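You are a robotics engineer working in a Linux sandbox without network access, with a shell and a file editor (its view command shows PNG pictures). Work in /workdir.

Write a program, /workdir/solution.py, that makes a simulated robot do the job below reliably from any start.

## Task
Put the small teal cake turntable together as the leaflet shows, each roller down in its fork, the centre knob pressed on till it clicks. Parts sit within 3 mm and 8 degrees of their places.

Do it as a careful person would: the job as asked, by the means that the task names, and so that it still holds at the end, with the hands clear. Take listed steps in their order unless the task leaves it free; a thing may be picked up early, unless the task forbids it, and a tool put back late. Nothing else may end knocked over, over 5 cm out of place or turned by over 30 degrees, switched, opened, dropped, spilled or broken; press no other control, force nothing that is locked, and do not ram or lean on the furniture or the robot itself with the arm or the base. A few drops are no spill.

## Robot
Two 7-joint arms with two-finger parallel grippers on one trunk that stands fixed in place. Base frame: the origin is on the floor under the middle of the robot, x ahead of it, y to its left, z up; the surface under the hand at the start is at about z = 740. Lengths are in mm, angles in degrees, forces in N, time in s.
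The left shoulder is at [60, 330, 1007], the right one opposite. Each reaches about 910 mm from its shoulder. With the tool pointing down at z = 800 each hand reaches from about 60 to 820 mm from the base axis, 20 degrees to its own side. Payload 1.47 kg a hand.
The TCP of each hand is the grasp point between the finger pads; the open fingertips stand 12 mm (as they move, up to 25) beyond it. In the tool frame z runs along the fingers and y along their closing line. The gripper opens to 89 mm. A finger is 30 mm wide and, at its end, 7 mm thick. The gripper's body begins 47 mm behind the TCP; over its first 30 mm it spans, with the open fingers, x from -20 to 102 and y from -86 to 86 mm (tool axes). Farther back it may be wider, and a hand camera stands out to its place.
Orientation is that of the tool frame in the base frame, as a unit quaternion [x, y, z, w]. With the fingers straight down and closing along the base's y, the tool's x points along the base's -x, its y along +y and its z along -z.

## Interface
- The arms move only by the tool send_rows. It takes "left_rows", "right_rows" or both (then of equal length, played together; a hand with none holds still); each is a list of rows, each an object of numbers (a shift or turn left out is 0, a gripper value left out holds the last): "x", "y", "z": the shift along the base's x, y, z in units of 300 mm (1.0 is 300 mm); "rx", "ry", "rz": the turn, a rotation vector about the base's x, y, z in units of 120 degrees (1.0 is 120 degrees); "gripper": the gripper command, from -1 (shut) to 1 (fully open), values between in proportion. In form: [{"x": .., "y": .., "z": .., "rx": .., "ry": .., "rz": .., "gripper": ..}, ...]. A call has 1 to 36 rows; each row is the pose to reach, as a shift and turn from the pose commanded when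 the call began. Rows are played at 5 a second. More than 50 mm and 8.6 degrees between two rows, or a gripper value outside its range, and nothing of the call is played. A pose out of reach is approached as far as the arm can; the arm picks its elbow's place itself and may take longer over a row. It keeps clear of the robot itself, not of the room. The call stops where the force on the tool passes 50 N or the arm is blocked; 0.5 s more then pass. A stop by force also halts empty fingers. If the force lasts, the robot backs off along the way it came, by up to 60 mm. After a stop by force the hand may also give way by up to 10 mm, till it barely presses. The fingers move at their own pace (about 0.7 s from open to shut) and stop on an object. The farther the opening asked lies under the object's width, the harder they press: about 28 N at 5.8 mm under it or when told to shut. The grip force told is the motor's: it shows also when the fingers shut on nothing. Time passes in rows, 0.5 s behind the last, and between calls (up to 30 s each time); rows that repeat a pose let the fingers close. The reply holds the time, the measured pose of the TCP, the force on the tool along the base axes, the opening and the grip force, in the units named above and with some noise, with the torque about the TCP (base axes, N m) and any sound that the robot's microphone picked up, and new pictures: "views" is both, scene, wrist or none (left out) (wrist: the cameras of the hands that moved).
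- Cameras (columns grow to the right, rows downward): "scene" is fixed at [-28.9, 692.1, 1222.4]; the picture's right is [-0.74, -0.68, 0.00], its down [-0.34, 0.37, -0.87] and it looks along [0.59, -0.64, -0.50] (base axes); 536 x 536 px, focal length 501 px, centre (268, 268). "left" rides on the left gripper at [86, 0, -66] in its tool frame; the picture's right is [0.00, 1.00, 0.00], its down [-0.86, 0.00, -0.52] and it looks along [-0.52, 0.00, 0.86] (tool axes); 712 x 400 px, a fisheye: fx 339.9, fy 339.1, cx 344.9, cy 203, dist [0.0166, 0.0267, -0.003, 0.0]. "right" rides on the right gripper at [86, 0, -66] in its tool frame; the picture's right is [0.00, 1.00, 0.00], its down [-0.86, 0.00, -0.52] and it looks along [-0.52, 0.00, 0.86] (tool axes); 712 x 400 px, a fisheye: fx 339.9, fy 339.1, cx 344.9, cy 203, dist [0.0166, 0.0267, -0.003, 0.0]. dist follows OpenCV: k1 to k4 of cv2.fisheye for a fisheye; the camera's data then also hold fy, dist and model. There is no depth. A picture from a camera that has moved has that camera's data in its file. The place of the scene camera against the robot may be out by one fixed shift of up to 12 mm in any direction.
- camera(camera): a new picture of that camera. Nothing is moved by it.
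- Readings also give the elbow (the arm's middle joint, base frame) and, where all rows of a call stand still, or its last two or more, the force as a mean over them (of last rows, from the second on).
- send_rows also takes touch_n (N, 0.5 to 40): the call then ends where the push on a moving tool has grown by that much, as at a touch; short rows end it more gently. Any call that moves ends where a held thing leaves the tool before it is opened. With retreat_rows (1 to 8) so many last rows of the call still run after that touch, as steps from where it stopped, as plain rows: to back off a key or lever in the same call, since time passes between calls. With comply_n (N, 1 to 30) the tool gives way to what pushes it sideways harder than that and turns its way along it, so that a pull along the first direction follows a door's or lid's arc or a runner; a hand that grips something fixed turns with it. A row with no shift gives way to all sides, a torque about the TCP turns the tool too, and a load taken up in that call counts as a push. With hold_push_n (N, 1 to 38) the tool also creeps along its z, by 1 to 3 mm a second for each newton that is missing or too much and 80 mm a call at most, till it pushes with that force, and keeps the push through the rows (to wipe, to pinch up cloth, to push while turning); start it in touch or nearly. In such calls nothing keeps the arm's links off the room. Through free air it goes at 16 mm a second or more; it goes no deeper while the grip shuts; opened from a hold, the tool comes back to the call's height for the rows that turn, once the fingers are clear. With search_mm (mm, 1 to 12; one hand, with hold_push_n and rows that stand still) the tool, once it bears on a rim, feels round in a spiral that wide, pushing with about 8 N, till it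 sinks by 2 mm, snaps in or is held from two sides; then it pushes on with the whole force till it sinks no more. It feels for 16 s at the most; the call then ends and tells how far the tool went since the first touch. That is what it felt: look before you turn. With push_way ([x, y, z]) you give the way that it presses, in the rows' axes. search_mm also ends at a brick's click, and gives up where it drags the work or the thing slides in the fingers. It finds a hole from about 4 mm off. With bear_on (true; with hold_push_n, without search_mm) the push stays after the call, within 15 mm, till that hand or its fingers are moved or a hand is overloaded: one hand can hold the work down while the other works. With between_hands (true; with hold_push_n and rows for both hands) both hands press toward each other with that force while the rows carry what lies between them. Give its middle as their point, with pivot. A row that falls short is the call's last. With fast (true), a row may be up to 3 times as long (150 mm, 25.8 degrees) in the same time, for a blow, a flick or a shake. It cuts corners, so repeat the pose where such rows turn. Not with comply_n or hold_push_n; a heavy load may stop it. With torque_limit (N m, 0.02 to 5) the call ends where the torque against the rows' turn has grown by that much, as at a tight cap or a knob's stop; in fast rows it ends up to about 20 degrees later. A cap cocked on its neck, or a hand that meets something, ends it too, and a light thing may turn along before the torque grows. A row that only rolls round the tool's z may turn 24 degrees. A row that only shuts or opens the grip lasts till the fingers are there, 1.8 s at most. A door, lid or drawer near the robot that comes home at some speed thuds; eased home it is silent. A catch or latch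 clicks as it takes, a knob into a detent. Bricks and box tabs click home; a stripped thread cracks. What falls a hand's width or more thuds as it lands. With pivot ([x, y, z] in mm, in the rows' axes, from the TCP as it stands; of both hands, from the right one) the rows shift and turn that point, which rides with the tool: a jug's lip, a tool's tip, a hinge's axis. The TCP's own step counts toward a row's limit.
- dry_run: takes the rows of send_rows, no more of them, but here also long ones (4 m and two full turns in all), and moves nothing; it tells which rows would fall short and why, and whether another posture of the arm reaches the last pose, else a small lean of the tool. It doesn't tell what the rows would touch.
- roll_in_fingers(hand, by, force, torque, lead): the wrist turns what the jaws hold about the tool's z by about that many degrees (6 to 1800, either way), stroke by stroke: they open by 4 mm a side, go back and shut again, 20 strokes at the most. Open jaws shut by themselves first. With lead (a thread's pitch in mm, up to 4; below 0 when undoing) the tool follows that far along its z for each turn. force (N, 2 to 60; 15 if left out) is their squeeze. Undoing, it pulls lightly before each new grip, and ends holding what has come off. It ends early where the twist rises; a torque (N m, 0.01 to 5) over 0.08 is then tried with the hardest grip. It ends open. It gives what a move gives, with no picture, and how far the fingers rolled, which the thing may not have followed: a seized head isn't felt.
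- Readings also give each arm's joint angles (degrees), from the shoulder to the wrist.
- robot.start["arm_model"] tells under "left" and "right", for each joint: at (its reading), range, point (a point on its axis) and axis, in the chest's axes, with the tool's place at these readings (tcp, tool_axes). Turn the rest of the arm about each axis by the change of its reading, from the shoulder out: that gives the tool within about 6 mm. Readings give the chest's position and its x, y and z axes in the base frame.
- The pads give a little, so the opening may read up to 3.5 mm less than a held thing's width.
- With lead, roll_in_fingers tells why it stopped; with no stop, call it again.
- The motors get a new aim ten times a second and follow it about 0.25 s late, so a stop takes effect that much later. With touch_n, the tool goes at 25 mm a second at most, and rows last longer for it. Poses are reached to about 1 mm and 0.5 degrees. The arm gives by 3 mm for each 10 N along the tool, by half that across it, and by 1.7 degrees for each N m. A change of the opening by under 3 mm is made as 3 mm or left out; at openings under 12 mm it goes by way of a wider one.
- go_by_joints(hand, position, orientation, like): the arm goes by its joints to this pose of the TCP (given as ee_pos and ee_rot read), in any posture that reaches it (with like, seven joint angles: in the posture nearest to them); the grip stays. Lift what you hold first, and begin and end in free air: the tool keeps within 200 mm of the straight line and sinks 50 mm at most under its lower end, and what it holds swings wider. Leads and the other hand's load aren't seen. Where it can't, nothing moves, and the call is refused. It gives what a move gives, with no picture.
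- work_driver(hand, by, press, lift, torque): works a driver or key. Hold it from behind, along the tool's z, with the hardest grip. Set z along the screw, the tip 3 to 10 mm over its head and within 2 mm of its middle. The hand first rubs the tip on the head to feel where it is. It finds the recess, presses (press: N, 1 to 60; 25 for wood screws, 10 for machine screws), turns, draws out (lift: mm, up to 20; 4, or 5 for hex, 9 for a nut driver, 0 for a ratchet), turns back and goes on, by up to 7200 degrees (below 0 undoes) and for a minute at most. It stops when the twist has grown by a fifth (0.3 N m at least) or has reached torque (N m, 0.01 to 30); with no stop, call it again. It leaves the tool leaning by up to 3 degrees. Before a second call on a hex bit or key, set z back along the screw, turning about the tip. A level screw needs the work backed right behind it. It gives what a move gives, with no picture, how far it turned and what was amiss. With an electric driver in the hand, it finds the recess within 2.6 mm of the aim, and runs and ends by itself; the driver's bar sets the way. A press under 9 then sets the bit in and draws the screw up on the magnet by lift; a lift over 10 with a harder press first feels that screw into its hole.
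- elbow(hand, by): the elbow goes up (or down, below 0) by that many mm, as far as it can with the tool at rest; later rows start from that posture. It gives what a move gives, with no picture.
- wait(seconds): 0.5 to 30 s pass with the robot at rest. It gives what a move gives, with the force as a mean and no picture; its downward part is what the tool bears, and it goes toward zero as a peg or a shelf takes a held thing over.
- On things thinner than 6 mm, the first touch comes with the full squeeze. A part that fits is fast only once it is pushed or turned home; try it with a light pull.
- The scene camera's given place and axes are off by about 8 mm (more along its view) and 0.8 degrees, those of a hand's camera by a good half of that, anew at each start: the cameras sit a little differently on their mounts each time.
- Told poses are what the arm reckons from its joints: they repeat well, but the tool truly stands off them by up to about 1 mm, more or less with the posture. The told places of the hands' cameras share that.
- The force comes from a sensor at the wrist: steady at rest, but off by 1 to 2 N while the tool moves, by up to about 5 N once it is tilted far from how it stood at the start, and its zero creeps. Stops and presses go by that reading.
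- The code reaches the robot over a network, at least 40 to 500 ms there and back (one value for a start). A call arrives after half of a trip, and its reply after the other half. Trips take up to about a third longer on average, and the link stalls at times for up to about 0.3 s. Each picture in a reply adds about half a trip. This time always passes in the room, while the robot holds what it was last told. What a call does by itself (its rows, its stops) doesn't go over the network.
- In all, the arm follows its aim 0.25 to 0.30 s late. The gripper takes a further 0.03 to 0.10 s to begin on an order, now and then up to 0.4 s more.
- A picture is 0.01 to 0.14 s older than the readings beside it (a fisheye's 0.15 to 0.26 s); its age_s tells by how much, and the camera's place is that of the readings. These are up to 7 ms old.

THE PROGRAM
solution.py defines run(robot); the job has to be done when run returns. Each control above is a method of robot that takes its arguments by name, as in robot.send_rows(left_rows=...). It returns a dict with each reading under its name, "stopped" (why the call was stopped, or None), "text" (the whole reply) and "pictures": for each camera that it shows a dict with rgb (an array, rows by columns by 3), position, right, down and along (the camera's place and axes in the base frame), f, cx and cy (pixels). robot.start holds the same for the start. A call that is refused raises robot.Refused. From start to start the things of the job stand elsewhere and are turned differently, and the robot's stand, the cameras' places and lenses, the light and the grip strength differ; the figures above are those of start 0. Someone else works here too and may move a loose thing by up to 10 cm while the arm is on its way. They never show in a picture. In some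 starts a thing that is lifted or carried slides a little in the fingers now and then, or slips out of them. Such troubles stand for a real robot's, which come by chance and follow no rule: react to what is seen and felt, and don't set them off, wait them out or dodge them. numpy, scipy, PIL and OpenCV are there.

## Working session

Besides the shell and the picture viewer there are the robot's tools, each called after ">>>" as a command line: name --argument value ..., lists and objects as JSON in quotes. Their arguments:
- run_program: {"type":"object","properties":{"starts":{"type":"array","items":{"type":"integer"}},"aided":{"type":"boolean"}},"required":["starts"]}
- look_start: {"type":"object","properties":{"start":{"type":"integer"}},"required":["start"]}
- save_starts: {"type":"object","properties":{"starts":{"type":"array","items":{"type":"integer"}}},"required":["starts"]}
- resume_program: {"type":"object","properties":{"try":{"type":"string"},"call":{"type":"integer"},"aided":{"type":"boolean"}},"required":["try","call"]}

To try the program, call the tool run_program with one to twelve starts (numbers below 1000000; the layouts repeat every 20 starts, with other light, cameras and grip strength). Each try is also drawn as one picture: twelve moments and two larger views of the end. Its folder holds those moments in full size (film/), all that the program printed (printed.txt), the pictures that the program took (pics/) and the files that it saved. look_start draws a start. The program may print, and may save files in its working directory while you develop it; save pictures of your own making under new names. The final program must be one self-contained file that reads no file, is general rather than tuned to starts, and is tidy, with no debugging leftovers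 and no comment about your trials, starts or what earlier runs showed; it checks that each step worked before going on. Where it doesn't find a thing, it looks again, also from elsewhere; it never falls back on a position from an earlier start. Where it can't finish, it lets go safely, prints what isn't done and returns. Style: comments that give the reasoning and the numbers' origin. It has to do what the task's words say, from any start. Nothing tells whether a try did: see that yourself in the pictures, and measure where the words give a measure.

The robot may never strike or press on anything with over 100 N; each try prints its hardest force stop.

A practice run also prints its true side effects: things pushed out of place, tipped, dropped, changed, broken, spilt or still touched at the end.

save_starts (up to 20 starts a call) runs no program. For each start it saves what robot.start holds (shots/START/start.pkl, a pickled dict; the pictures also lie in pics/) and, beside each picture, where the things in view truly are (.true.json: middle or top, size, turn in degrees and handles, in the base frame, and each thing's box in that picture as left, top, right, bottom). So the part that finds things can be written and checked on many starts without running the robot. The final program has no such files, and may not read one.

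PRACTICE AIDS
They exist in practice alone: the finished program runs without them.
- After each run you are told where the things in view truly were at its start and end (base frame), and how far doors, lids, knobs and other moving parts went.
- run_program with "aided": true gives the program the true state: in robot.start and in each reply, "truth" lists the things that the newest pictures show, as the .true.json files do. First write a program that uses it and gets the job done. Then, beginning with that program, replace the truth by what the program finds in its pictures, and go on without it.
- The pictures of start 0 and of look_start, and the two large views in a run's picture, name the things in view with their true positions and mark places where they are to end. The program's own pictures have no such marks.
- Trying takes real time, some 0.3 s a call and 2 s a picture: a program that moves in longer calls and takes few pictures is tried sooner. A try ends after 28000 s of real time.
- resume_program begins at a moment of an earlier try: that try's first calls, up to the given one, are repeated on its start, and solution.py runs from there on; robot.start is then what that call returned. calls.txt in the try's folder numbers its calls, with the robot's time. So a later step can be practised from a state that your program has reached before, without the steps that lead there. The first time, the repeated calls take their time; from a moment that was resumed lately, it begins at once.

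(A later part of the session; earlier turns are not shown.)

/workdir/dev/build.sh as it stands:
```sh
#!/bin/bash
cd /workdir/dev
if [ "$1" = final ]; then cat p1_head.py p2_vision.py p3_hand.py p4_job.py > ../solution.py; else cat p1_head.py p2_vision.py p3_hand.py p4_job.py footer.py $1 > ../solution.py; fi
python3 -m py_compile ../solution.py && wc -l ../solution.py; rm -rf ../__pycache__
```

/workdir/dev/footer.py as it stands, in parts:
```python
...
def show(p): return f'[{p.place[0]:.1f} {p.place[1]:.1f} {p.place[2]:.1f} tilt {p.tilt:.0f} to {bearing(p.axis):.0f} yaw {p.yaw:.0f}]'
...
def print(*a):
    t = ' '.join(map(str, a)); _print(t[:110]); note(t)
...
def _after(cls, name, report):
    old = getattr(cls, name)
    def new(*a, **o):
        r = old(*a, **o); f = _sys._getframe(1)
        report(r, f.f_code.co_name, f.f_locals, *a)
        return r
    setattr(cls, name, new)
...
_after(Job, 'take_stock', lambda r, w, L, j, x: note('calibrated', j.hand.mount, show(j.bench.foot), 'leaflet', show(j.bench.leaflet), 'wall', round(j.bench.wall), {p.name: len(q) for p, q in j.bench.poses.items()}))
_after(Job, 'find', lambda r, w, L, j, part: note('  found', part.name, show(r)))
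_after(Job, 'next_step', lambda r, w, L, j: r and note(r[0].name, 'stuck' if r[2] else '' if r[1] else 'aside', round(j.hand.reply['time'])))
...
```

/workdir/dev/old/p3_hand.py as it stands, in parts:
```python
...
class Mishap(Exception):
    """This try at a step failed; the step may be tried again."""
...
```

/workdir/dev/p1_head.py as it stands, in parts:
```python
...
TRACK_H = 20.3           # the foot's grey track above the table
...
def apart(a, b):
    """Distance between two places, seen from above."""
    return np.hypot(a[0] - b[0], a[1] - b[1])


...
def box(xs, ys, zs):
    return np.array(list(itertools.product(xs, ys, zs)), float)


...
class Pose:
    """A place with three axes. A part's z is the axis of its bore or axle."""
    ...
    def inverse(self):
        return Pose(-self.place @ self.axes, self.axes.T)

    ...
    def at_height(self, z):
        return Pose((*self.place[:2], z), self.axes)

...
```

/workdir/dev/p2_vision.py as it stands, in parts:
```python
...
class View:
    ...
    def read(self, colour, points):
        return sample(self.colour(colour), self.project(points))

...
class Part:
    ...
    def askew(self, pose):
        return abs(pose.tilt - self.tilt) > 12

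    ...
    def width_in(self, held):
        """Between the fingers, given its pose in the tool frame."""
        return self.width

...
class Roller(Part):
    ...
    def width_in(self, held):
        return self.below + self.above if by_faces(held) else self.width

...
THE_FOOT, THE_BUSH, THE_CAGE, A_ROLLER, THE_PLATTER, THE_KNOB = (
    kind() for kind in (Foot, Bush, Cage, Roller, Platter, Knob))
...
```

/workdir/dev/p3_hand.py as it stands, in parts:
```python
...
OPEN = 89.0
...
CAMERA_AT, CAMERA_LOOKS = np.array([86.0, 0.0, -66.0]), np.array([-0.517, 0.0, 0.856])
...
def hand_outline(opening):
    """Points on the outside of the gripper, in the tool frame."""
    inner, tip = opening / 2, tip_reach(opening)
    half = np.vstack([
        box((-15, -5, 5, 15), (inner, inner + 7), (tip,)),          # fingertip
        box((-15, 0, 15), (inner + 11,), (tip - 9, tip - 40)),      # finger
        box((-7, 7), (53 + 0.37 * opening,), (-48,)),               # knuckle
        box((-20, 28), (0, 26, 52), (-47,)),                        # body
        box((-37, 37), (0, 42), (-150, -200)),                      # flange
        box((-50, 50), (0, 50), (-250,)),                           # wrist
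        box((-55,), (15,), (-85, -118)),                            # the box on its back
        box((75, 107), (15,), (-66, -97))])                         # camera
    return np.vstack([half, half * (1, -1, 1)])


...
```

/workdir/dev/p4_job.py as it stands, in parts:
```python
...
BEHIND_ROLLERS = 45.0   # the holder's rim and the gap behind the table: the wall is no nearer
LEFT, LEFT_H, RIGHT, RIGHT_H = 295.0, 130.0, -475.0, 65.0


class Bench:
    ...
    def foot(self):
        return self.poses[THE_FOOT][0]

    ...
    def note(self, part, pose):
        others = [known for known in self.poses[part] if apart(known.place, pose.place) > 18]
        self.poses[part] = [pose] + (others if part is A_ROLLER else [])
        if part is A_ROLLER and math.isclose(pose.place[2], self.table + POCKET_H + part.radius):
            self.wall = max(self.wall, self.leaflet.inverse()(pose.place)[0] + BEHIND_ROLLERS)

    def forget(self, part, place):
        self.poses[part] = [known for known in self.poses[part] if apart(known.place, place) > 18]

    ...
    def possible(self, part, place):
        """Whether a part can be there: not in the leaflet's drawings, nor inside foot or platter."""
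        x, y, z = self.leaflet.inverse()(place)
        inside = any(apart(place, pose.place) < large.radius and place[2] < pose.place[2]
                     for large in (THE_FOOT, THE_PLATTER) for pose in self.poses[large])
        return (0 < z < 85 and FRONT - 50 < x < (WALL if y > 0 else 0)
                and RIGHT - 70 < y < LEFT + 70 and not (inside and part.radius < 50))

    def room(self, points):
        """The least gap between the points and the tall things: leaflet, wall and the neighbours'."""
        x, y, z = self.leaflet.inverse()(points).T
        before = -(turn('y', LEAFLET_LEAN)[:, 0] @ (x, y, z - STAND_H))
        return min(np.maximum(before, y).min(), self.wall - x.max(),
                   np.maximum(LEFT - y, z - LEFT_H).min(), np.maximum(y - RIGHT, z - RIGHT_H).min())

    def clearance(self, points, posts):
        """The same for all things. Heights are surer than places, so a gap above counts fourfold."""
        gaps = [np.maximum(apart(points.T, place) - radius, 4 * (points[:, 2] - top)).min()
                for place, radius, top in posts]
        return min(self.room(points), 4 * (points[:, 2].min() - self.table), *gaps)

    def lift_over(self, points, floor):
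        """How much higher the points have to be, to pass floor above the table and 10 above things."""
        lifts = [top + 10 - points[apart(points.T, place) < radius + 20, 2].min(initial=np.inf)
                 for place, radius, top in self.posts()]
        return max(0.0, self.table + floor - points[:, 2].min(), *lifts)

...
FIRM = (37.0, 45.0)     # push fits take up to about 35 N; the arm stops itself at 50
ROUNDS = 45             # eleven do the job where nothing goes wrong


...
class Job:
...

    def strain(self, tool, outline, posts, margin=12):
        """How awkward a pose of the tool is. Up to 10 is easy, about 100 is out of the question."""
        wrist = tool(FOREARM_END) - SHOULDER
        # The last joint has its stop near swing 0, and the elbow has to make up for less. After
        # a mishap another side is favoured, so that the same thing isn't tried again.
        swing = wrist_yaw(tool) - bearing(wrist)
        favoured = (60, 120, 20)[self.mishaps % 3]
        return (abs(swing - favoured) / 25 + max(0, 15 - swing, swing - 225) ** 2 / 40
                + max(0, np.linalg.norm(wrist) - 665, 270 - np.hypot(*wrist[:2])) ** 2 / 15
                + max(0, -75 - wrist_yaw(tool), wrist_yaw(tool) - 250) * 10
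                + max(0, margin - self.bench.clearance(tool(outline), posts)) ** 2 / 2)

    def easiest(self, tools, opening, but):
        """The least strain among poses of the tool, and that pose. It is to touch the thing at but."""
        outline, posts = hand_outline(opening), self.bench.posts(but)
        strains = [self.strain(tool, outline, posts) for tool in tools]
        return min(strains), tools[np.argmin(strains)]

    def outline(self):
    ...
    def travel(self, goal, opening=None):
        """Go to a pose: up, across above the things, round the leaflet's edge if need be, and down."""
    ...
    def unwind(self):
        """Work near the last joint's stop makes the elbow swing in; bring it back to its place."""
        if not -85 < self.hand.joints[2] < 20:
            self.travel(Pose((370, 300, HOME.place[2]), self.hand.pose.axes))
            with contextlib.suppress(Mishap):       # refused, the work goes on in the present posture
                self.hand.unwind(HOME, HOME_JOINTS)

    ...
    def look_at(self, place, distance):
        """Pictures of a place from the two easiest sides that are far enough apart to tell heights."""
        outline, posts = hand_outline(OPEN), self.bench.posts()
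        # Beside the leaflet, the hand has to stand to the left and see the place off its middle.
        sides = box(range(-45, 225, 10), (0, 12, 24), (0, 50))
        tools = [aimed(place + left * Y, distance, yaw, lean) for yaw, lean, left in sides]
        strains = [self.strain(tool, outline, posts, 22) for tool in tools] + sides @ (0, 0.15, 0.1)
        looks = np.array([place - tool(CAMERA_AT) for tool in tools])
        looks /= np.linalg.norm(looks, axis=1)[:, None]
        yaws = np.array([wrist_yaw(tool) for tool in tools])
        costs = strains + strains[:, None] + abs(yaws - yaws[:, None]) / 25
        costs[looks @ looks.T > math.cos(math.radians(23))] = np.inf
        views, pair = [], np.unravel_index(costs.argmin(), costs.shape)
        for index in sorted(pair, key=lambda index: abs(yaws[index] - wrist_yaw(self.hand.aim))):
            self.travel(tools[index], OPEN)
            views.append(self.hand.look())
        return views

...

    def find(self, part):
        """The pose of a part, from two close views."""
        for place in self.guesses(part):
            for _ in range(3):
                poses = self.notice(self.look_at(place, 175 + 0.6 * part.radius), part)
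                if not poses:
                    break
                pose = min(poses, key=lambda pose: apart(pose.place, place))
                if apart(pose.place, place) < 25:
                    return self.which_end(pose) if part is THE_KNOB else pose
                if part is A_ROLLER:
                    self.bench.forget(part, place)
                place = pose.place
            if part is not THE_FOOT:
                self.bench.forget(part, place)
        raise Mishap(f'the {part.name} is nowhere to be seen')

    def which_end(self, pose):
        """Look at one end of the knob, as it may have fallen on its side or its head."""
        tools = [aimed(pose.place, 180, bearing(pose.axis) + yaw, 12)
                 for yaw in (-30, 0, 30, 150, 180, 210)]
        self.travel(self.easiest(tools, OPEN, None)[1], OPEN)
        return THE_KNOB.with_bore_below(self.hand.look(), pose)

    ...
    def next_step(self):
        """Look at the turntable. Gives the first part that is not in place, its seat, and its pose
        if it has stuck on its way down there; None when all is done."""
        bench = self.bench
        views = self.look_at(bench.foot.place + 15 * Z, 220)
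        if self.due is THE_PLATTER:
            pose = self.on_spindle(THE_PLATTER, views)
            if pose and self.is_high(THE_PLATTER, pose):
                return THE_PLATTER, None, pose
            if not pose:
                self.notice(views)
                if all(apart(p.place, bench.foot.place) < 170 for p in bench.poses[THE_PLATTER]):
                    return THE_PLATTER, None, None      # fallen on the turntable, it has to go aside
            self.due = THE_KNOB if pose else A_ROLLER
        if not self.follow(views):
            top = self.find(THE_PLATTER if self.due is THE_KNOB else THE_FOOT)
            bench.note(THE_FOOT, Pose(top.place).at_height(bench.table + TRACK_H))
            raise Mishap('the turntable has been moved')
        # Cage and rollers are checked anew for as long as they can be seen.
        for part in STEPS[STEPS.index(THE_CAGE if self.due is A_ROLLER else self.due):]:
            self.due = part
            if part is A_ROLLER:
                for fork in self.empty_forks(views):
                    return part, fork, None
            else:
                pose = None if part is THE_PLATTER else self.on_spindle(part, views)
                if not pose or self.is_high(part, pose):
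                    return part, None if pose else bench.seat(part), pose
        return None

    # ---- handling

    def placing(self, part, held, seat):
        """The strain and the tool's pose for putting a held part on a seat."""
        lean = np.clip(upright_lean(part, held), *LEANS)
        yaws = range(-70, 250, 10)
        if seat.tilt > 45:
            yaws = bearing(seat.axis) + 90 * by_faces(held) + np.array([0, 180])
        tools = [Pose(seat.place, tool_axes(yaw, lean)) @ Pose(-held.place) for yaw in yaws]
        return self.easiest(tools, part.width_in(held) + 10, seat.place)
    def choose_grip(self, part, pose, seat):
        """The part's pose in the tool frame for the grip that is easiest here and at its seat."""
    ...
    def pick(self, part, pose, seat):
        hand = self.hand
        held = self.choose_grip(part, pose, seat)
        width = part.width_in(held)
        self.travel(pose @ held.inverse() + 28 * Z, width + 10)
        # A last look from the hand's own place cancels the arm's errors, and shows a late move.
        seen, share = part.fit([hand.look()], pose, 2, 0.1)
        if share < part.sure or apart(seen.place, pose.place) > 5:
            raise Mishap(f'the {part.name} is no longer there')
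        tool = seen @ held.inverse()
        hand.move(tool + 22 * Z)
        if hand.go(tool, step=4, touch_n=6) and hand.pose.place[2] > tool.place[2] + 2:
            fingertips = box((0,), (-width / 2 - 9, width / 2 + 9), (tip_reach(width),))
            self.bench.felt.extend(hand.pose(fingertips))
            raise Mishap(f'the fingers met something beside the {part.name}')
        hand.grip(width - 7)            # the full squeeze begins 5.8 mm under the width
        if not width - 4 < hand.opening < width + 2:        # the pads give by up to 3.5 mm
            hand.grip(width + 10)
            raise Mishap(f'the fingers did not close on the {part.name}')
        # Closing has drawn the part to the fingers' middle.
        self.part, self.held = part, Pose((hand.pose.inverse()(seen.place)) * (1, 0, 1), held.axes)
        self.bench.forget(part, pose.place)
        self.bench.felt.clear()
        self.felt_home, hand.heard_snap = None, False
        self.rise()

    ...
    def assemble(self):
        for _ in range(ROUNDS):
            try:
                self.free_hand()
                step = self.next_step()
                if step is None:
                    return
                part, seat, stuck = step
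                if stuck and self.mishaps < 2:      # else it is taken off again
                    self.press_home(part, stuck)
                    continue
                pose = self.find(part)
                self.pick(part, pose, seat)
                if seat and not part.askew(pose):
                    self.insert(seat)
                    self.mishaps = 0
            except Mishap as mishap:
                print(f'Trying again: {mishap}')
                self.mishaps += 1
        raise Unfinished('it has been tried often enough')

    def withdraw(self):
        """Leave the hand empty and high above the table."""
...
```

```bash
cd /workdir/dev; cp p4_job.py p4_v026.py; cp p3_hand.py p3_v026.py; python3 - <<'E'
import re
def sub(f, a, b):
    s=open(f).read(); assert s.count(a)==1, (s.count(a), a); open(f,'w').write(s.replace(a,b))
f='p3_hand.py'
sub(f,"""        box((-7, 7), (53 + 0.37 * opening,), (-48,)),               # knuckle
""","""        box((-7, 7), (32 + 0.43 * opening,), (-33,)),               # link
        box((-7, 7), (53 + 0.37 * opening,), (-48,)),               # knuckle
""")
f='p4_job.py'
sub(f,"""LEFT, LEFT_H, RIGHT, RIGHT_H = 295.0, 130.0, -475.0, 65.0
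""","""LEFT, LEFT_H, RIGHT, RIGHT_H = 295.0, 130.0, -475.0, 65.0
TIN_END, FAR_LEFT = -150.0, 345.0       # behind the tin at the front, the left is free further out
""")
sub(f,"""        return min(np.maximum(before, y).min(), self.wall - x.max(),
                   np.maximum(LEFT - y, z - LEFT_H).min(), np.maximum(y - RIGHT, z - RIGHT_H).min())
""","""        left = np.where(x < TIN_END, LEFT, FAR_LEFT)
        return min(np.maximum(before, y).min(), self.wall - x.max(),
                   np.maximum(left - y, z - LEFT_H).min(), np.maximum(y - RIGHT, z - RIGHT_H).min())
""")
sub(f,"""    def lift_over(self, points, floor):""","""    def hides(self, place, eye):
        \"\"\"Whether the platter is in the line of sight to a small part at a place.\"\"\"
        ray = np.linspace(place, eye, 40).T
        return any(np.any((apart(ray, pose.place) < THE_PLATTER.radius + THE_KNOB.radius)
                          & (ray[2] < pose.place[2]) & (ray[2] > pose.place[2] - THE_PLATTER.below))
                   for pose in self.poses[THE_PLATTER])

    def overhung(self, knob):
        \"\"\"Whether the fitted platter leaves too little room to see and take the knob.

        Its rim is 95 mm out. Upright fingers need 35 more, those that lean for a fallen knob 105.
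        \"\"\"
        return (apart(knob.place, self.foot.place) < (200 if THE_KNOB.askew(knob) else 130)
                and knob.place[2] < self.seat(THE_PLATTER).place[2])

    def lift_over(self, points, floor):""")
sub(f,"""ROUNDS = 45             # eleven do the job where nothing goes wrong
""","""ROUNDS = 50             # a dozen do the job where nothing goes wrong
PATIENCE = 12           # mishaps in a row
""")
sub(f,"""    def strain(self, tool, outline, posts, margin=12):
        \"\"\"How awkward a pose of the tool is. Up to 10 is easy, about 100 is out of the question.\"\"\"
""","""    def strain(self, tool, place, outline, posts, margin=12):
        \"\"\"How awkward a pose of the tool is for work at a place: 10 is easy, 100 hardly possible.\"\"\"
""")
sub(f,"""                + max(0, margin - self.bench.clearance(tool(outline), posts)) ** 2 / 2)

    def easiest(self, tools, opening, but):
        \"\"\"The least strain among poses of the tool, and that pose. It is to touch the thing at but.\"\"\"
        outline, posts = hand_outline(opening), self.bench.posts(but)
        strains = [self.strain(tool, outline, posts) for tool in tools]
""","""                + max(0, margin - self.bench.clearance(tool(outline), posts)) ** 2 / 2
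                + 40 * self.bench.hides(place, tool(CAMERA_AT)))

    def easiest(self, tools, opening, place):
        \"\"\"The least strain among poses of the tool, and that pose. It may touch what is at the place.\"\"\"
        outline, posts = hand_outline(opening), self.bench.posts(but=place)
        strains = [self.strain(tool, place, outline, posts) for tool in tools]
""")
sub(f,"""        \"\"\"Work near the last joint's stop makes the elbow swing in; bring it back to its place.\"\"\"
        if not -85 < self.hand.joints[2] < 20:
""","""        \"\"\"Work near the last joint's stop swings the elbow in, and fingers in line with the forearm
        flip the wrist over. Either costs reach, so go back to the first posture.\"\"\"
        if not -85 < self.hand.joints[2] < 20 or abs(self.hand.joints[4]) > 90:
""")
sub(f,"""        strains = [self.strain(tool, outline, posts, 22) for tool in tools] + sides @ (0, 0.15, 0.1)
""","""        strains = sides @ (0, 0.15, 0.1) + [self.strain(tool, place, outline, posts, 22) for tool in tools]
""")
sub(f,"""    def find(self, part):
        \"\"\"The pose of a part, from two close views.\"\"\"
""","""    def search(self, part):
        \"\"\"The pose of a part, from two close views; None if it shows nowhere.\"\"\"
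""")
sub(f,"""                self.bench.forget(part, place)
        raise Mishap(f'the {part.name} is nowhere to be seen')
""","""                self.bench.forget(part, place)
        return None

    def find(self, part):
        pose = self.search(part)
        if not pose:
            raise Mishap(f'the {part.name} is nowhere to be seen')
        return pose
""")
sub(f,"self.travel(self.easiest(tools, OPEN, None)[1], OPEN)","self.travel(self.easiest(tools, OPEN, pose.place)[1], OPEN)")
sub(f,"""            top = self.find(THE_PLATTER if self.due is THE_KNOB else THE_FOOT)
            bench.note(THE_FOOT, Pose(top.place).at_height(bench.table + TRACK_H))
""","""            top = self.find(THE_PLATTER if self.due is THE_KNOB else THE_FOOT)
            seat = bench.seat(THE_PLATTER)
            if self.due is THE_KNOB and (top.tilt > 4 or abs(top.place[2] - seat.place[2]) > 5):
                self.due = THE_PLATTER
                raise Mishap('the platter has come off')
            bench.note(THE_FOOT, Pose(top.place).at_height(bench.table + TRACK_H))
""")
sub(f,"""    # ---- handling
""","""    def to_take(self, part, seat):
        \"\"\"The part, its pose and its seat; or, with no seat, the part that has to go aside first.\"\"\"
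        bench = self.bench
        if part is THE_PLATTER and seat and all(map(bench.overhung, bench.poses[THE_KNOB])):
            knob = self.find(THE_KNOB)
            if bench.overhung(knob):
                return THE_KNOB, knob, None
        if part is THE_KNOB:
            knob = self.search(THE_KNOB)
            if knob and not bench.overhung(knob):
                return THE_KNOB, knob, seat
            print('The platter has to come off again to get at the knob.')
            part, seat, self.due = THE_PLATTER, None, THE_PLATTER
        return part, self.find(part), seat

    # ---- handling
""")
sub(f,"""        hand = self.hand
        held = self.choose_grip(part, pose, seat)
        width = part.width_in(held)
        self.travel(pose @ held.inverse() + 28 * Z, width + 10)
""","""        hand, bench = self.hand, self.bench
        held = self.choose_grip(part, pose, seat)
        width, tool = part.width_in(held), pose @ held.inverse()
        # The last 22 mm go by touch, which spares low things but not the light leaflet.
        points = tool(hand_outline(width + 10))
        if min(bench.room(points), bench.clearance(points + 22 * Z, bench.posts(but=pose.place))) < 0:
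            raise Mishap(f'there is no room to take the {part.name}')
        self.travel(tool + 28 * Z, width + 10)
""")
sub(f,"self.bench.felt.extend(hand.pose(fingertips))","bench.felt.extend(hand.pose(fingertips))")
sub(f,"""        self.bench.forget(part, pose.place)
        self.bench.felt.clear()
""","""        bench.forget(part, pose.place)
        bench.felt.clear()
""")
sub(f,"""                pose = self.find(part)
                self.pick(part, pose, seat)
""","""                part, pose, seat = self.to_take(part, seat)
                self.pick(part, pose, seat)
""")
sub(f,"""                self.mishaps += 1
        raise""","""                self.mishaps += 1
                if self.mishaps >= PATIENCE:
                    break
        raise""")
s=open('footer.py').read().replace("_after(Job, 'find', lambda r, w, L, j, part: note('  found', part.name, show(r)))","_after(Job, 'search', lambda r, w, L, j, part: note('  found', part.name, r and show(r)))")
open('footer.py','w').write(s)
E
awk 'length>105{print FILENAME": "FNR": "length}' p[1-4]_{head,vision,hand,job}.py 2>/dev/null; ./build.sh
```

```text
p4_job.py: 273: 107
1500 ../solution.py
```

```bash
cd /workdir/dev; python3 - <<'E'
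def sub(f, a, b):
    s=open(f).read(); assert s.count(a)==1, (s.count(a), a); open(f,'w').write(s.replace(a,b))
sub('p4_job.py',"""        strains = sides @ (0, 0.15, 0.1) + [self.strain(tool, place, outline, posts, 22) for tool in tools]
""","""        strains = np.array([self.strain(tool, place, outline, posts, 22) for tool in tools])
        strains += sides @ (0, 0.15, 0.1)
""")
E
cat > ex25.py <<'E'


# ---- experiment: the platter goes on first with the knob left where it is
_to_take, _skipped = Job.to_take, []
def to_take(job, part, seat):
    if part is THE_PLATTER and seat and not _skipped:
        _skipped.append(1)
        return part, job.find(part), seat
    return _to_take(job, part, seat)
Job.to_take = to_take
E
(python3 t16.py 18 2 6 17 &  python3 t16.py 0 9 10 15; wait); ./build.sh ex25.py
```

```text
18 b:look80/4 room92/58 | c:look99/59 room90/59 | r:look23/36 room40/36 L0o-4r0F | r:look22/20 room38/20F | r:look25/4 room19/-3 L18o8r0 | r:look26/55 room41/67F | r:look28/9 room22/-12 L25o8r0 | p:look85/58 room24/57 | k:look35/13 room33/13 L0o-7r0 rows 755 3s
2 b:look22/4 room13/21 | c:look39/28 room29/28 L10o6r0 | r:look21/19 room42/3 | r:look33/53 room28/60F | r:look24/18 room23/1 L25o8r0 | r:look25/57 room42/31F | r:look24/12 room18/-7 L18o8r0 | p:look54/9 room19/10 | k:look30/53 room99/45 L0o-7r0 rows 728 3s
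6 b:look68/4 room55/53 | c:look82/55 room79/56 | r:look26/43 room41/42F | r:look26/16 room9/-15 L0o0r7 | r:look23/18 room27/67F | r:look29/6 room15/-31 L18o8r-0 | r:look25/43 room29/54F | p:look99/54 room34/62 | k:look46/55 room99/48 rows 715 3s
17 b:look37/4 room32/58 | c:look56/29 room52/29 | r:look22/25 room24/25 L0o-4r0F | r:look22/28 room24/65 L0o-4r0F | r:look21/3 room8/1 L18o8r-0 | r:look33/49 room37/61F | r:look30/10 room23/-6 L25o8r-0 | p:look98/56 room59/63 | k:look92/54 room99/54 rows 733 3s
0 b:look84/4 room99/58 | c:look73/52 room72/52 | r:look23/39 room30/39F | r:look31/51 room38/21F | r:look21/21 room26/33 L0o-4r0F | r:look46/52 room52/82F | r:look21/40 room25/51F | p:look99/52 room55/60 | k:look82/52 room99/53 rows 680 3s
9 b:look88/4 room99/53 | c:look49/53 room39/53 | r:look22/22 room30/22 L0o-4r0F | r:look25/52 room29/88F | r:look33/9 room12/2 L10o6r0 | r:look29/55 room27/83F | r:look35/9 room15/-7 L10o6r0 | p:look99/57 room63/64 | k:look33/59 room4/62 L0o-7r0 rows 720 3s
10 b:look25/4 room30/55 | c:look49/52 room13/55 | r:look25/52 room21/29F | r:look29/29 room24/76F | r:look23/9 room11/-12 L0o-7r0 | r:look28/17 room12/-20 L10o6r0 | r:look25/51 room40/68F | p:look99/52 room55/47 | k:look99/52 room99/52 rows 750 3s
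15 b:look81/4 room99/55 | c:look58/58 room52/58 | r:look23/20 room21/20F | r:look22/37 room22/92F | r:look20/11 room16/11 L0o-4r0F | r:look32/11 room29/78F | r:look21/12 room16/11F | p:look69/51 room43/58 | k:look55/51 room99/51 rows 727 3s
1511 ../solution.py
```

```bash
cd /workdir/dev; python3 - <<'E'
def sub(f, a, b):
    s=open(f).read(); assert s.count(a)==1, (s.count(a), a); open(f,'w').write(s.replace(a,b))
sub('p4_job.py',"Upright fingers need 35 more, those that lean for a fallen knob 105.","The upright hand needs 55 more, one that leans for a fallen knob 105.")
sub('p4_job.py',"(200 if THE_KNOB.askew(knob) else 130)","(200 if THE_KNOB.askew(knob) else 150)")
E
./build.sh ex25.py
```

```text
1511 ../solution.py
```

>>> run_program --starts '[38,29]'

```text
start 38: the program ran to its end; ended at 672 s after 399 calls; force stops 0; side effects: none; picture: runs/028_start38/film.png
truly, at the start (base frame, mm): turntable foot middle [511.0, 158.0, 771.0], turned -91.0 degrees; bronze bush middle [386.0, 262.0, 749.0], turned 130.0 degrees; roller cage middle [484.0, -66.0, 749.0], turned -84.0 degrees; turntable roller middle [661.0, 437.0, 759.0], turned -90.0 degrees; turntable roller middle [661.0, 383.0, 759.0], turned -90.0 degrees; turntable roller middle [660.0, 329.0, 759.0], turned -90.0 degrees; turntable roller middle [719.0, 410.0, 759.0], turned -90.0 degrees; turntable roller middle [719.0, 356.0, 759.0], turned -90.0 degrees; small platter middle [499.0, 415.0, 749.0], turned 164.0 degrees; centre knob middle [543.0, 267.0, 747.0], turned -179.0 degrees; turntable leaflet middle [706.0, 17.0, 883.0], turned -88.0 degrees; cocoa tin middle [382.0, 630.0, 804.0], turned -90.0 degrees; silicone seal middle [545.0, -279.0, 784.0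], turned -90.0 degrees; roller holder middle [690.0, 384.0, 746.0], turned -90.0 degrees; choc spread jar middle [622.0, 680.0, 796.0], turned -90.0 degrees; nozzle holder middle [545.0, -315.0, 762.0], turned -90.0 degrees
truly, at the end (base frame, mm): turntable foot middle [511.0, 158.0, 771.0], turned -91.0 degrees; roller cage middle [512.0, 157.0, 769.0], turned -64.0 degrees; turntable roller middle [562.0, 165.0, 771.0], turned -82.0 degrees; small platter middle [511.0, 159.0, 782.0], turned 141.0 degrees; centre knob middle [511.0, 158.0, 800.0], turned 171.0 degrees; cocoa tin middle [382.0, 630.0, 804.0], turned -90.0 degrees; finger grip middle [415.0, -480.0, 753.0], turned -90.0 degrees; nozzle ring middle [435.0, -360.0, 751.0], turned -90.0 degrees; roller holder middle [690.0, 384.0, 746.0], turned -90.0 degrees; star nozzle middle [545.0, -349.0, 774.0], turned -90.0 degrees; syringe stand middle [540.0, -480.0, 772.0], turned -90.0 degrees; silicone seal middle [545.0, -279.0, 784.0], turned -90.0 degrees; choc spread jar middle [622.0, 680.0, 796.0], turned -90.0 degrees; nozzle holder middle [545.0, -315.0, 762.0], turned -90.0 degrees; syringe leaflet middle [719.0, -480.0, 883.0], turned -90.0 degrees
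The platter has to come off again to get at the knob.
The turntable is together.

start 29: the program ran to its end; ended at 659 s after 408 calls; force stops 0; side effects: none; picture: runs/028_start29/film.png
truly, at the start (base frame, mm): turntable foot middle [389.0, 43.0, 771.0], turned -180.0 degrees; bronze bush middle [273.0, 1.0, 749.0], turned -29.0 degrees; roller cage middle [377.0, -143.0, 749.0], turned 122.0 degrees; turntable roller middle [552.0, 409.0, 759.0], turned -88.0 degrees; turntable roller middle [553.0, 355.0, 759.0], turned -88.0 degrees; turntable roller middle [555.0, 301.0, 759.0], turned -88.0 degrees; turntable roller middle [610.0, 384.0, 759.0], turned -88.0 degrees; turntable roller middle [612.0, 330.0, 759.0], turned -88.0 degrees; small platter middle [391.0, 289.0, 749.0], turned -95.0 degrees; centre knob middle [503.0, -13.0, 747.0], turned -151.0 degrees; roller holder middle [582.0, 357.0, 746.0], turned -88.0 degrees; turntable leaflet middle [612.0, 9.0, 883.0], turned -91.0 degrees; choc spread jar middle [522.0, 630.0, 796.0], turned -90.0 degrees; cocoa tin middle [282.0, 580.0, 804.0], turned -90.0 degrees; cake pillar middle [398.0, 742.0, 798.0], turned -90.0 degrees; birthday candle middle [346.0, 728.0, 788.0], turned -90.0 degrees
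truly, at the end (base frame, mm): turntable foot middle [389.0, 43.0, 771.0], turned -180.0 degrees; roller cage middle [388.0, 43.0, 769.0], turned 142.0 degrees; small platter middle [388.0, 43.0, 782.0], turned -50.0 degrees; centre knob middle [389.0, 43.0, 800.0], turned -151.0 degrees; cocoa tin middle [282.0, 580.0, 804.0], turned -90.0 degrees; roller holder middle [582.0, 357.0, 746.0], turned -88.0 degrees; choc spread jar middle [522.0, 630.0, 796.0], turned -90.0 degrees; star nozzle middle [445.0, -399.0, 774.0], turned -90.0 degrees; nozzle ring middle [335.0, -410.0, 751.0], turned -90.0 degrees; silicone seal middle [445.0, -329.0, 784.0], turned -90.0 degrees; finger grip middle [315.0, -530.0, 753.0], turned -90.0 degrees; nozzle holder middle [445.0, -365.0, 762.0], turned -90.0 degrees; syringe stand middle [440.0, -530.0, 772.0], turned -90.0 degrees; syringe leaflet middle [619.0, -530.0, 883.0], turned -90.0 degrees
The platter has to come off again to get at the knob.
The turntable is together.
```

```bash
cd /workdir; dev/build.sh; grep "##" runs/028_start29/log.txt | grep -v "empty_forks\|follow\|on_spindle" | tail -32 | cut -c1-140
```

```text
1501 ../solution.py
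##   pick platter [-0.6 -0.1  0.1] 0.0 0.91
##   has_slid platter [-0.3  0.1  0.1] 0.2 0.89
##   has_slid platter [-0.4  0.1  0.1] 0.4 0.88
##   lowered [-0.  -0.4  0.3] [0.  0.3 1.6]
## knob  458
##   found knob [503.9 -13.2 747.4 tilt 0 to 51 yaw 0]
## The platter has to come off again to get at the knob.
##   found platter [389.0 42.2 791.4 tilt 0 to 91 yaw 40]
##   grip room 65 yaw 40 lean -35 [-13.7   0.   19.8]
##   pick platter [-0.2  0.3 -0. ] 0.0 0.88
## platter  507
##   found knob [503.4 -13.4 747.4 tilt 0 to 139 yaw -0]
##   grip room 18 yaw 20 lean 0 [-7.  -0.  20.5]
##   pick knob [ 0.8  0.6 -0. ] 0.0 0.99
## platter  548
##   found platter [383.6 287.3 757.9 tilt 0 to 105 yaw 70]
##   grip room 84 yaw 70 lean -35 [-13.7  -0.   19.8]
##   pick platter [-0.2  0.1  0. ] 0.0 0.95
##   has_slid platter [-0.3  0.1  0. ] 0.2 0.89
##   has_slid platter [-0.3  0.1  0. ] 0.2 0.89
##   lowered [-0.3 -0.1  0.1] [ 0.5 -0.2  1.5]
## knob  590
##   found knob [431.4 -119.9 747.4 tilt 0 to 136 yaw -0]
##   grip room 64 yaw 10 lean 0 [ 0.   0.  20.5]
##   pick knob [ 0.6  0.2 -0. ] 0.0 0.97
##   has_slid knob [ 0.3  0.2 -0.3] 0.3 1.0
##   has_slid knob [ 1.6  0.7 -1.6] 2.0 1.0
##   lowered [ 0.6 -0.3  1.9] [ 0.7 -0.5  0.1]
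## knob stuck 632
##   pressed press_home 37.0 [-0.4  0.5 -0.8] lift 1.1 True
## The turntable is together.
## cpu 25
```

>>> run_program --starts '[40,41,42,45,47,51]'

```text
start 40: the program ran to its end; ended at 596 s after 336 calls; force stops 0; side effects: none; picture: runs/029_start40/film.png
truly, at the start (base frame, mm): turntable foot middle [503.0, 128.0, 771.0], turned -84.0 degrees; bronze bush middle [404.0, 7.0, 749.0], turned -75.0 degrees; roller cage middle [487.0, -100.0, 749.0], turned -1.0 degrees; turntable roller middle [623.0, 407.0, 759.0], turned -90.0 degrees; turntable roller middle [623.0, 353.0, 759.0], turned -90.0 degrees; turntable roller middle [622.0, 299.0, 759.0], turned -90.0 degrees; turntable roller middle [681.0, 379.0, 759.0], turned -90.0 degrees; turntable roller middle [680.0, 325.0, 759.0], turned -90.0 degrees; small platter middle [457.0, 342.0, 749.0], turned 100.0 degrees; centre knob middle [485.0, 5.0, 747.0], turned 159.0 degrees; turntable leaflet middle [719.0, 25.0, 883.0], turned -90.0 degrees; cocoa tin middle [382.0, 580.0, 804.0], turned -90.0 degrees; silicone seal middle [545.0, -329.0, 784.0], turned -90.0 degrees; roller holder middle [652.0, 353.0, 746.0], turned -90.0 degrees; choc spread jar middle [622.0, 630.0, 796.0], turned -90.0 degrees
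truly, at the end (base frame, mm): turntable foot middle [503.0, 128.0, 771.0], turned -84.0 degrees; roller cage middle [505.0, 128.0, 769.0], turned 21.0 degrees; small platter middle [503.0, 128.0, 782.0], turned 140.0 degrees; centre knob middle [503.0, 128.0, 800.0], turned 179.0 degrees; cocoa tin middle [382.0, 580.0, 804.0], turned -90.0 degrees; roller holder middle [651.0, 353.0, 746.0], turned -90.0 degrees; nozzle ring middle [435.0, -410.0, 751.0], turned -90.0 degrees; finger grip middle [415.0, -530.0, 753.0], turned -90.0 degrees; choc spread jar middle [622.0, 630.0, 796.0], turned -90.0 degrees; star nozzle middle [545.0, -399.0, 774.0], turned -90.0 degrees; silicone seal middle [545.0, -329.0, 784.0], turned -90.0 degrees; nozzle holder middle [545.0, -365.0, 762.0], turned -90.0 degrees; syringe stand middle [540.0, -530.0, 772.0], turned -90.0 degrees
The turntable is together.

start 41: the program ran to its end; ended at 491 s after 340 calls; force stops 0; side effects: none; picture: runs/029_start41/film.png
truly, at the start (base frame, mm): turntable foot middle [590.0, 143.0, 771.0], turned -88.0 degrees; bronze bush middle [495.0, 8.0, 749.0], turned 121.0 degrees; roller cage middle [597.0, -162.0, 749.0], turned -84.0 degrees; turntable roller middle [703.0, 399.0, 759.0], turned -88.0 degrees; turntable roller middle [705.0, 345.0, 759.0], turned -88.0 degrees; turntable roller middle [707.0, 291.0, 759.0], turned -88.0 degrees; turntable roller middle [762.0, 374.0, 759.0], turned -88.0 degrees; turntable roller middle [764.0, 320.0, 759.0], turned -88.0 degrees; small platter middle [555.0, 357.0, 749.0], turned 175.0 degrees; centre knob middle [441.0, -78.0, 747.0], turned -137.0 degrees; cocoa tin middle [432.0, 580.0, 804.0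], turned -90.0 degrees; turntable leaflet middle [769.0, 25.0, 883.0], turned -90.0 degrees; silicone seal middle [595.0, -329.0, 784.0], turned -90.0 degrees; choc spread jar middle [672.0, 630.0, 796.0], turned -90.0 degrees; birthday candle middle [496.0, 728.0, 788.0], turned -90.0 degrees; nozzle holder middle [595.0, -365.0, 762.0], turned -90.0 degrees
truly, at the end (base frame, mm): turntable foot middle [590.0, 143.0, 771.0], turned -88.0 degrees; roller cage middle [591.0, 142.0, 769.0], turned -44.0 degrees; turntable roller middle [635.0, 168.0, 771.0], turned -62.0 degrees; small platter middle [590.0, 142.0, 782.0], turned -160.0 degrees; centre knob middle [590.0, 143.0, 800.0], turned -107.0 degrees; cocoa tin middle [432.0, 580.0, 804.0], turned -90.0 degrees; nozzle ring middle [485.0, -410.0, 751.0], turned -90.0 degrees; finger grip middle [465.0, -530.0, 753.0], turned -90.0 degrees; choc spread jar middle [672.0, 630.0, 796.0], turned -90.0 degrees; roller holder middle [733.0, 347.0, 746.0], turned -88.0 degrees; star nozzle middle [595.0, -399.0, 774.0], turned -90.0 degrees; silicone seal middle [595.0, -329.0, 784.0], turned -90.0 degrees; nozzle holder middle [595.0, -365.0, 762.0], turned -90.0 degrees; syringe stand middle [590.0, -530.0, 772.0], turned -90.0 degrees
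Trying again: the platter is no longer there
The turntable is together.

start 42: the program ran to its end; ended at 549 s after 340 calls; force stops 0; side effects: none; picture: runs/029_start42/film.png
truly, at the start (base frame, mm): turntable foot middle [521.0, 56.0, 771.0], turned -92.0 degrees; bronze bush middle [584.0, 182.0, 749.0], turned 178.0 degrees; roller cage middle [514.0, -189.0, 749.0], turned 21.0 degrees; turntable roller middle [656.0, 403.0, 759.0], turned -90.0 degrees; turntable roller middle [656.0, 349.0, 759.0], turned -90.0 degrees; turntable roller middle [656.0, 295.0, 759.0], turned -90.0 degrees; turntable roller middle [714.0, 376.0, 759.0], turned -90.0 degrees; turntable roller middle [714.0, 322.0, 759.0], turned -90.0 degrees; small platter middle [498.0, 362.0, 749.0], turned -162.0 degrees; centre knob middle [405.0, 64.0, 747.0], turned -53.0 degrees; cocoa tin middle [382.0, 580.0, 804.0], turned -90.0 degrees; turntable leaflet middle [699.0, -23.0, 883.0], turned -90.0 degrees; choc spread jar middle [622.0, 630.0, 796.0], turned -90.0 degrees; silicone seal middle [545.0, -329.0, 784.0], turned -90.0 degrees; roller holder middle [685.0, 350.0, 746.0], turned -90.0 degrees
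truly, at the end (base frame, mm): turntable foot middle [521.0, 56.0, 771.0], turned -92.0 degrees; roller cage middle [522.0, 57.0, 769.0], turned 51.0 degrees; turntable roller middle [494.0, 99.0, 771.0], turned -147.0 degrees; small platter middle [521.0, 56.0, 782.0], turned 130.0 degrees; centre knob middle [521.0, 56.0, 800.0], turned -53.0 degrees; cocoa tin middle [382.0, 580.0, 804.0], turned -90.0 degrees; nozzle ring middle [435.0, -410.0, 751.0], turned -90.0 degrees; finger grip middle [415.0, -530.0, 753.0], turned -90.0 degrees; roller holder middle [685.0, 349.0, 746.0], turned -90.0 degrees; star nozzle middle [545.0, -399.0, 774.0], turned -90.0 degrees; silicone seal middle [545.0, -329.0, 784.0], turned -90.0 degrees; nozzle holder middle [545.0, -365.0, 762.0], turned -90.0 degrees; syringe stand middle [540.0, -530.0, 772.0], turned -90.0 degrees
The turntable is together.

start 45: the program ran to its end; ended at 579 s after 378 calls; force stops 0; side effects: none; picture: runs/029_start45/film.png
truly, at the start (base frame, mm): turntable foot middle [443.0, 153.0, 771.0], turned -90.0 degrees; bronze bush middle [293.0, -45.0, 749.0], turned -16.0 degrees; roller cage middle [421.0, -102.0, 749.0], turned 56.0 degrees; turntable roller middle [548.0, 473.0, 759.0], turned -85.0 degrees; turntable roller middle [553.0, 419.0, 759.0], turned -85.0 degrees; turntable roller middle [557.0, 365.0, 759.0], turned -85.0 degrees; turntable roller middle [608.0, 451.0, 759.0], turned -85.0 degrees; turntable roller middle [613.0, 397.0, 759.0], turned -85.0 degrees; small platter middle [393.0, 382.0, 749.0], turned -172.0 degrees; centre knob middle [311.0, 140.0, 747.0], turned -154.0 degrees; turntable leaflet middle [619.0, 75.0,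 883.0], turned -90.0 degrees; cocoa tin middle [282.0, 630.0, 804.0], turned -90.0 degrees; choc spread jar middle [522.0, 680.0, 796.0], turned -90.0 degrees; roller holder middle [581.0, 423.0, 746.0], turned -85.0 degrees; silicone seal middle [445.0, -279.0, 784.0], turned -90.0 degrees; cake pillar middle [398.0, 792.0, 798.0], turned -90.0 degrees
truly, at the end (base frame, mm): turntable foot middle [443.0, 153.0, 771.0], turned -90.0 degrees; roller cage middle [444.0, 154.0, 769.0], turned 89.0 degrees; small platter middle [443.0, 152.0, 782.0], turned 141.0 degrees; centre knob middle [443.0, 153.0, 800.0], turned -133.0 degrees; roller holder middle [581.0, 422.0, 746.0], turned -85.0 degrees; cocoa tin middle [282.0, 630.0, 804.0], turned -90.0 degrees; finger grip middle [315.0, -480.0, 753.0], turned -90.0 degrees; star nozzle middle [445.0, -349.0, 774.0], turned -90.0 degrees; nozzle ring middle [335.0, -360.0, 751.0], turned -90.0 degrees; syringe stand middle [440.0, -480.0, 772.0], turned -90.0 degrees; silicone seal middle [445.0, -279.0, 784.0], turned -90.0 degrees; nozzle holder middle [445.0, -315.0, 762.0], turned -90.0 degrees; syringe leaflet middle [619.0, -480.0, 883.0], turned -90.0 degrees; turntable leaflet middle [619.0, 75.0, 883.0], turned -90.0 degrees
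The turntable is together.

start 47: the program ran to its end; ended at 735 s after 398 calls; force stops 0; side effects: none; picture: runs/029_start47/film.png
truly, at the start (base frame, mm): turntable foot middle [456.0, 69.0, 771.0], turned -98.0 degrees; bronze bush middle [377.0, -72.0, 749.0], turned 1.0 degrees; roller cage middle [453.0, -190.0, 749.0], turned 130.0 degrees; turntable roller middle [602.0, 412.0, 759.0], turned -93.0 degrees; turntable roller middle [599.0, 358.0, 759.0], turned -93.0 degrees; turntable roller middle [596.0, 304.0, 759.0], turned -93.0 degrees; turntable roller middle [658.0, 383.0, 759.0], turned -93.0 degrees; turntable roller middle [656.0, 329.0, 759.0], turned -93.0 degrees; small platter middle [450.0, 342.0, 749.0], turned 82.0 degrees; centre knob middle [484.0, -50.0, 747.0], turned -80.0 degrees; turntable leaflet middle [641.0, -10.0, 883.0], turned -89.0 degrees; cocoa tin middle [332.0, 580.0, 804.0], turned -90.0 degrees; choc spread jar middle [572.0, 630.0, 796.0], turned -90.0 degrees; roller holder middle [628.0, 358.0, 746.0], turned -93.0 degrees; silicone seal middle [495.0, -329.0, 784.0], turned -90.0 degrees; cake pillar middle [448.0, 742.0, 798.0], turned -90.0 degrees
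truly, at the end (base frame, mm): turntable foot middle [472.0, 144.0, 771.0], turned -97.0 degrees; roller cage middle [471.0, 144.0, 769.0], turned 163.0 degrees; small platter middle [472.0, 144.0, 782.0], turned 140.0 degrees; centre knob middle [472.0, 144.0, 800.0], turned -60.0 degrees; cocoa tin middle [332.0, 580.0, 804.0], turned -90.0 degrees; roller holder middle [628.0, 358.0, 746.0], turned -93.0 degrees; nozzle ring middle [385.0, -410.0, 751.0], turned -90.0 degrees; choc spread jar middle [572.0, 630.0, 796.0], turned -90.0 degrees; finger grip middle [365.0, -530.0, 753.0], turned -90.0 degrees; star nozzle middle [495.0, -399.0, 774.0], turned -90.0 degrees; silicone seal middle [495.0, -329.0, 784.0], turned -90.0 degrees; nozzle holder middle [495.0, -365.0, 762.0], turned -90.0 degrees; syringe stand middle [490.0, -530.0, 772.0], turned -90.0 degrees; cake pillar middle [448.0, 742.0, 798.0], turned -90.0 degrees; syringe leaflet middle [669.0, -530.0, 883.0], turned -90.0 degrees; cake pillar middle [448.0, 794.0, 798.0], turned -90.0 degrees
Looking again: the pictures of the foot do not agree
Trying again: the turntable is no longer there
The turntable is together.

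start 51: the program ran to its end; ended at 562 s after 325 calls; force stops 0; side effects: none; picture: runs/029_start51/film.png
truly, at the start (base frame, mm): turntable foot middle [516.0, 80.0, 771.0], turned -80.0 degrees; bronze bush middle [382.0, 177.0, 749.0], turned -77.0 degrees; roller cage middle [516.0, -160.0, 749.0], turned 172.0 degrees; turntable roller middle [647.0, 419.0, 759.0], turned -89.0 degrees; turntable roller middle [647.0, 365.0, 759.0], turned -89.0 degrees; turntable roller middle [648.0, 311.0, 759.0], turned -89.0 degrees; turntable roller middle [705.0, 393.0, 759.0], turned -89.0 degrees; turntable roller middle [706.0, 339.0, 759.0], turned -89.0 degrees; small platter middle [488.0, 322.0, 749.0], turned -100.0 degrees; centre knob middle [608.0, -42.0, 747.0], turned 78.0 degrees; cocoa tin middle [382.0, 580.0, 804.0], turned -90.0 degrees; choc spread jar middle [622.0, 630.0, 796.0], turned -90.0 degrees; roller holder middle [676.0, 367.0, 746.0], turned -89.0 degrees; turntable leaflet middle [719.0, 25.0, 883.0], turned -90.0 degrees; birthday candle middle [446.0, 728.0, 788.0], turned -90.0 degrees; cake pillar middle [498.0, 742.0, 798.0], turned -90.0 degrees
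truly, at the end (base frame, mm): turntable foot middle [516.0, 80.0, 771.0], turned -80.0 degrees; roller cage middle [515.0, 80.0, 769.0], turned -176.0 degrees; turntable roller middle [496.0, 129.0, 771.0], turned -158.0 degrees; small platter middle [516.0, 80.0, 782.0], turned 140.0 degrees; centre knob middle [516.0, 80.0, 800.0], turned 78.0 degrees; cocoa tin middle [382.0, 580.0, 804.0], turned -90.0 degrees; nozzle ring middle [435.0, -410.0, 751.0], turned -90.0 degrees; finger grip middle [415.0, -530.0, 753.0], turned -90.0 degrees; roller holder middle [676.0, 366.0, 746.0], turned -89.0 degrees; choc spread jar middle [622.0, 630.0, 796.0], turned -90.0 degrees; star nozzle middle [545.0, -399.0, 774.0], turned -90.0 degrees; silicone seal middle [545.0, -329.0, 784.0], turned -90.0 degrees; nozzle holder middle [545.0, -365.0, 762.0], turned -90.0 degrees; birthday candle middle [446.0, 728.0, 788.0], turned -90.0 degrees; syringe stand middle [540.0, -530.0, 772.0], turned -90.0 degrees; cake pillar middle [498.0, 794.0, 798.0], turned -90.0 degrees
The turntable is together.
```

```bash
cd /workdir; for s in 40 41 42 45 47 51; do echo == $s; grep "##" runs/029_start$s/log.txt | grep "calibrated\|take_stock\|again\|pressed\|stuck\|cpu" | cut -c1-170; done
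```

```text
== 40
## calibrated [  3.24   5.64 -11.03   0.24   0.15   0.29] [503.7 128.4 760.4 tilt 0 to 0 yaw 0] leaflet [647.7 234.9 740.1 tilt 0 to 0 yaw 0] wall 121 {'foot': 1, 'bush':
##   pressed insert 22.0 [-0.1  0.1 -1.7] lift False False
##   pressed insert 10.0 [-0.9  0.2 -0. ] lift False False
## knob stuck 565
##   pressed press_home 37.0 [-0.3  0.2 -1.5] lift 0.4 True
## cpu 22
== 41
## calibrated [ 2.64  2.13  0.95 -0.85  0.14 -0.26] [589.3 142.7 760.6 tilt 0 to 0 yaw 0] leaflet [697.3 237.2 740.3 tilt 0 to 0 yaw 0] wall 121 {'foot': 1, 'bush': 1, 'c
##   pressed insert 22.0 [ 0.6 -0.4 -0.2] lift False False
## cage stuck 134
##   pressed press_home 37.0 [-1.4  1.  -4. ] lift -0.5 False
## Trying again: the platter is no longer there
## knob stuck 464
##   pressed press_home 37.0 [-0.7  0.2 -1.5] lift 0.4 True
## cpu 22
== 42
## calibrated [-3.73  3.69 -8.28 -0.15 -0.21 -0.1 ] [521.3 56.1 760.5 tilt 0 to 0 yaw -0] leaflet [627.3 189.6 740.2 tilt 0 to 0 yaw 0] wall 121 {'foot': 1, 'bush': 1, 'c
## knob stuck 520
##   pressed press_home 37.0 [-1.4  0.3 -0.9] lift 0.5 True
## cpu 22
== 45
## calibrated [-2.59  3.48 -1.08 -0.16  0.2  -0.22] [442.9 153.1 760.4 tilt 0 to 0 yaw 0] leaflet [546.9 289.6 740.1 tilt 0 to 0 yaw 0] wall 121 {'foot': 1, 'bush': 0, 'c
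##   pressed insert 22.0 [ 0.  -0.2 -3. ] lift False False
##   pressed insert 22.0 [ 1.  -0.4 10.7] lift False False
## cage stuck 175
##   pressed press_home 37.0 [ -1.    0.9 -11.8] lift 0.1 False
## knob stuck 554
##   pressed press_home 37.0 [-0.   0.1 -0.8] lift 0.7 True
## cpu 30
== 47
## Looking again: the pictures of the foot do not agree
## calibrated [-2.86  3.41  2.12 -0.04 -0.09 -0.28] [472.2 145.1 760.0 tilt 0 to 0 yaw -0] leaflet [564.8 200.1 739.7 tilt 0 to 0 yaw 2] wall 121 {'foot': 1, 'bush': 1, '
##   pressed insert 22.0 [ 0.4 -0.2 10.8] lift False False
## cage stuck 220
##   pressed press_home 37.0 [ -2.9   1.3 -12.9] lift -1.0 False
## Trying again: the turntable is no longer there
## knob stuck 703
##   pressed press_home 37.0 [-0.5 -0.4 -1.6] lift -0.2 True
## cpu 24
== 51
## calibrated [ 0.    1.63  0.86 -0.27 -0.15 -0.31] [515.9 81.6 760.5 tilt 0 to 0 yaw 0] leaflet [647.9 236.1 740.2 tilt 0 to 0 yaw 0] wall 121 {'foot': 1, 'bush': 1, 'ca
##   pressed insert 22.0 [0.4 0.  5.4] lift False False
## cage stuck 156
##   pressed press_home 37.0 [-1.4  1.8 -7.4] lift -0.6 False
## knob stuck 523
##   pressed press_home 37.0 [-0.9  0.3 -1.1] lift 0.3 True
## cpu 20
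```

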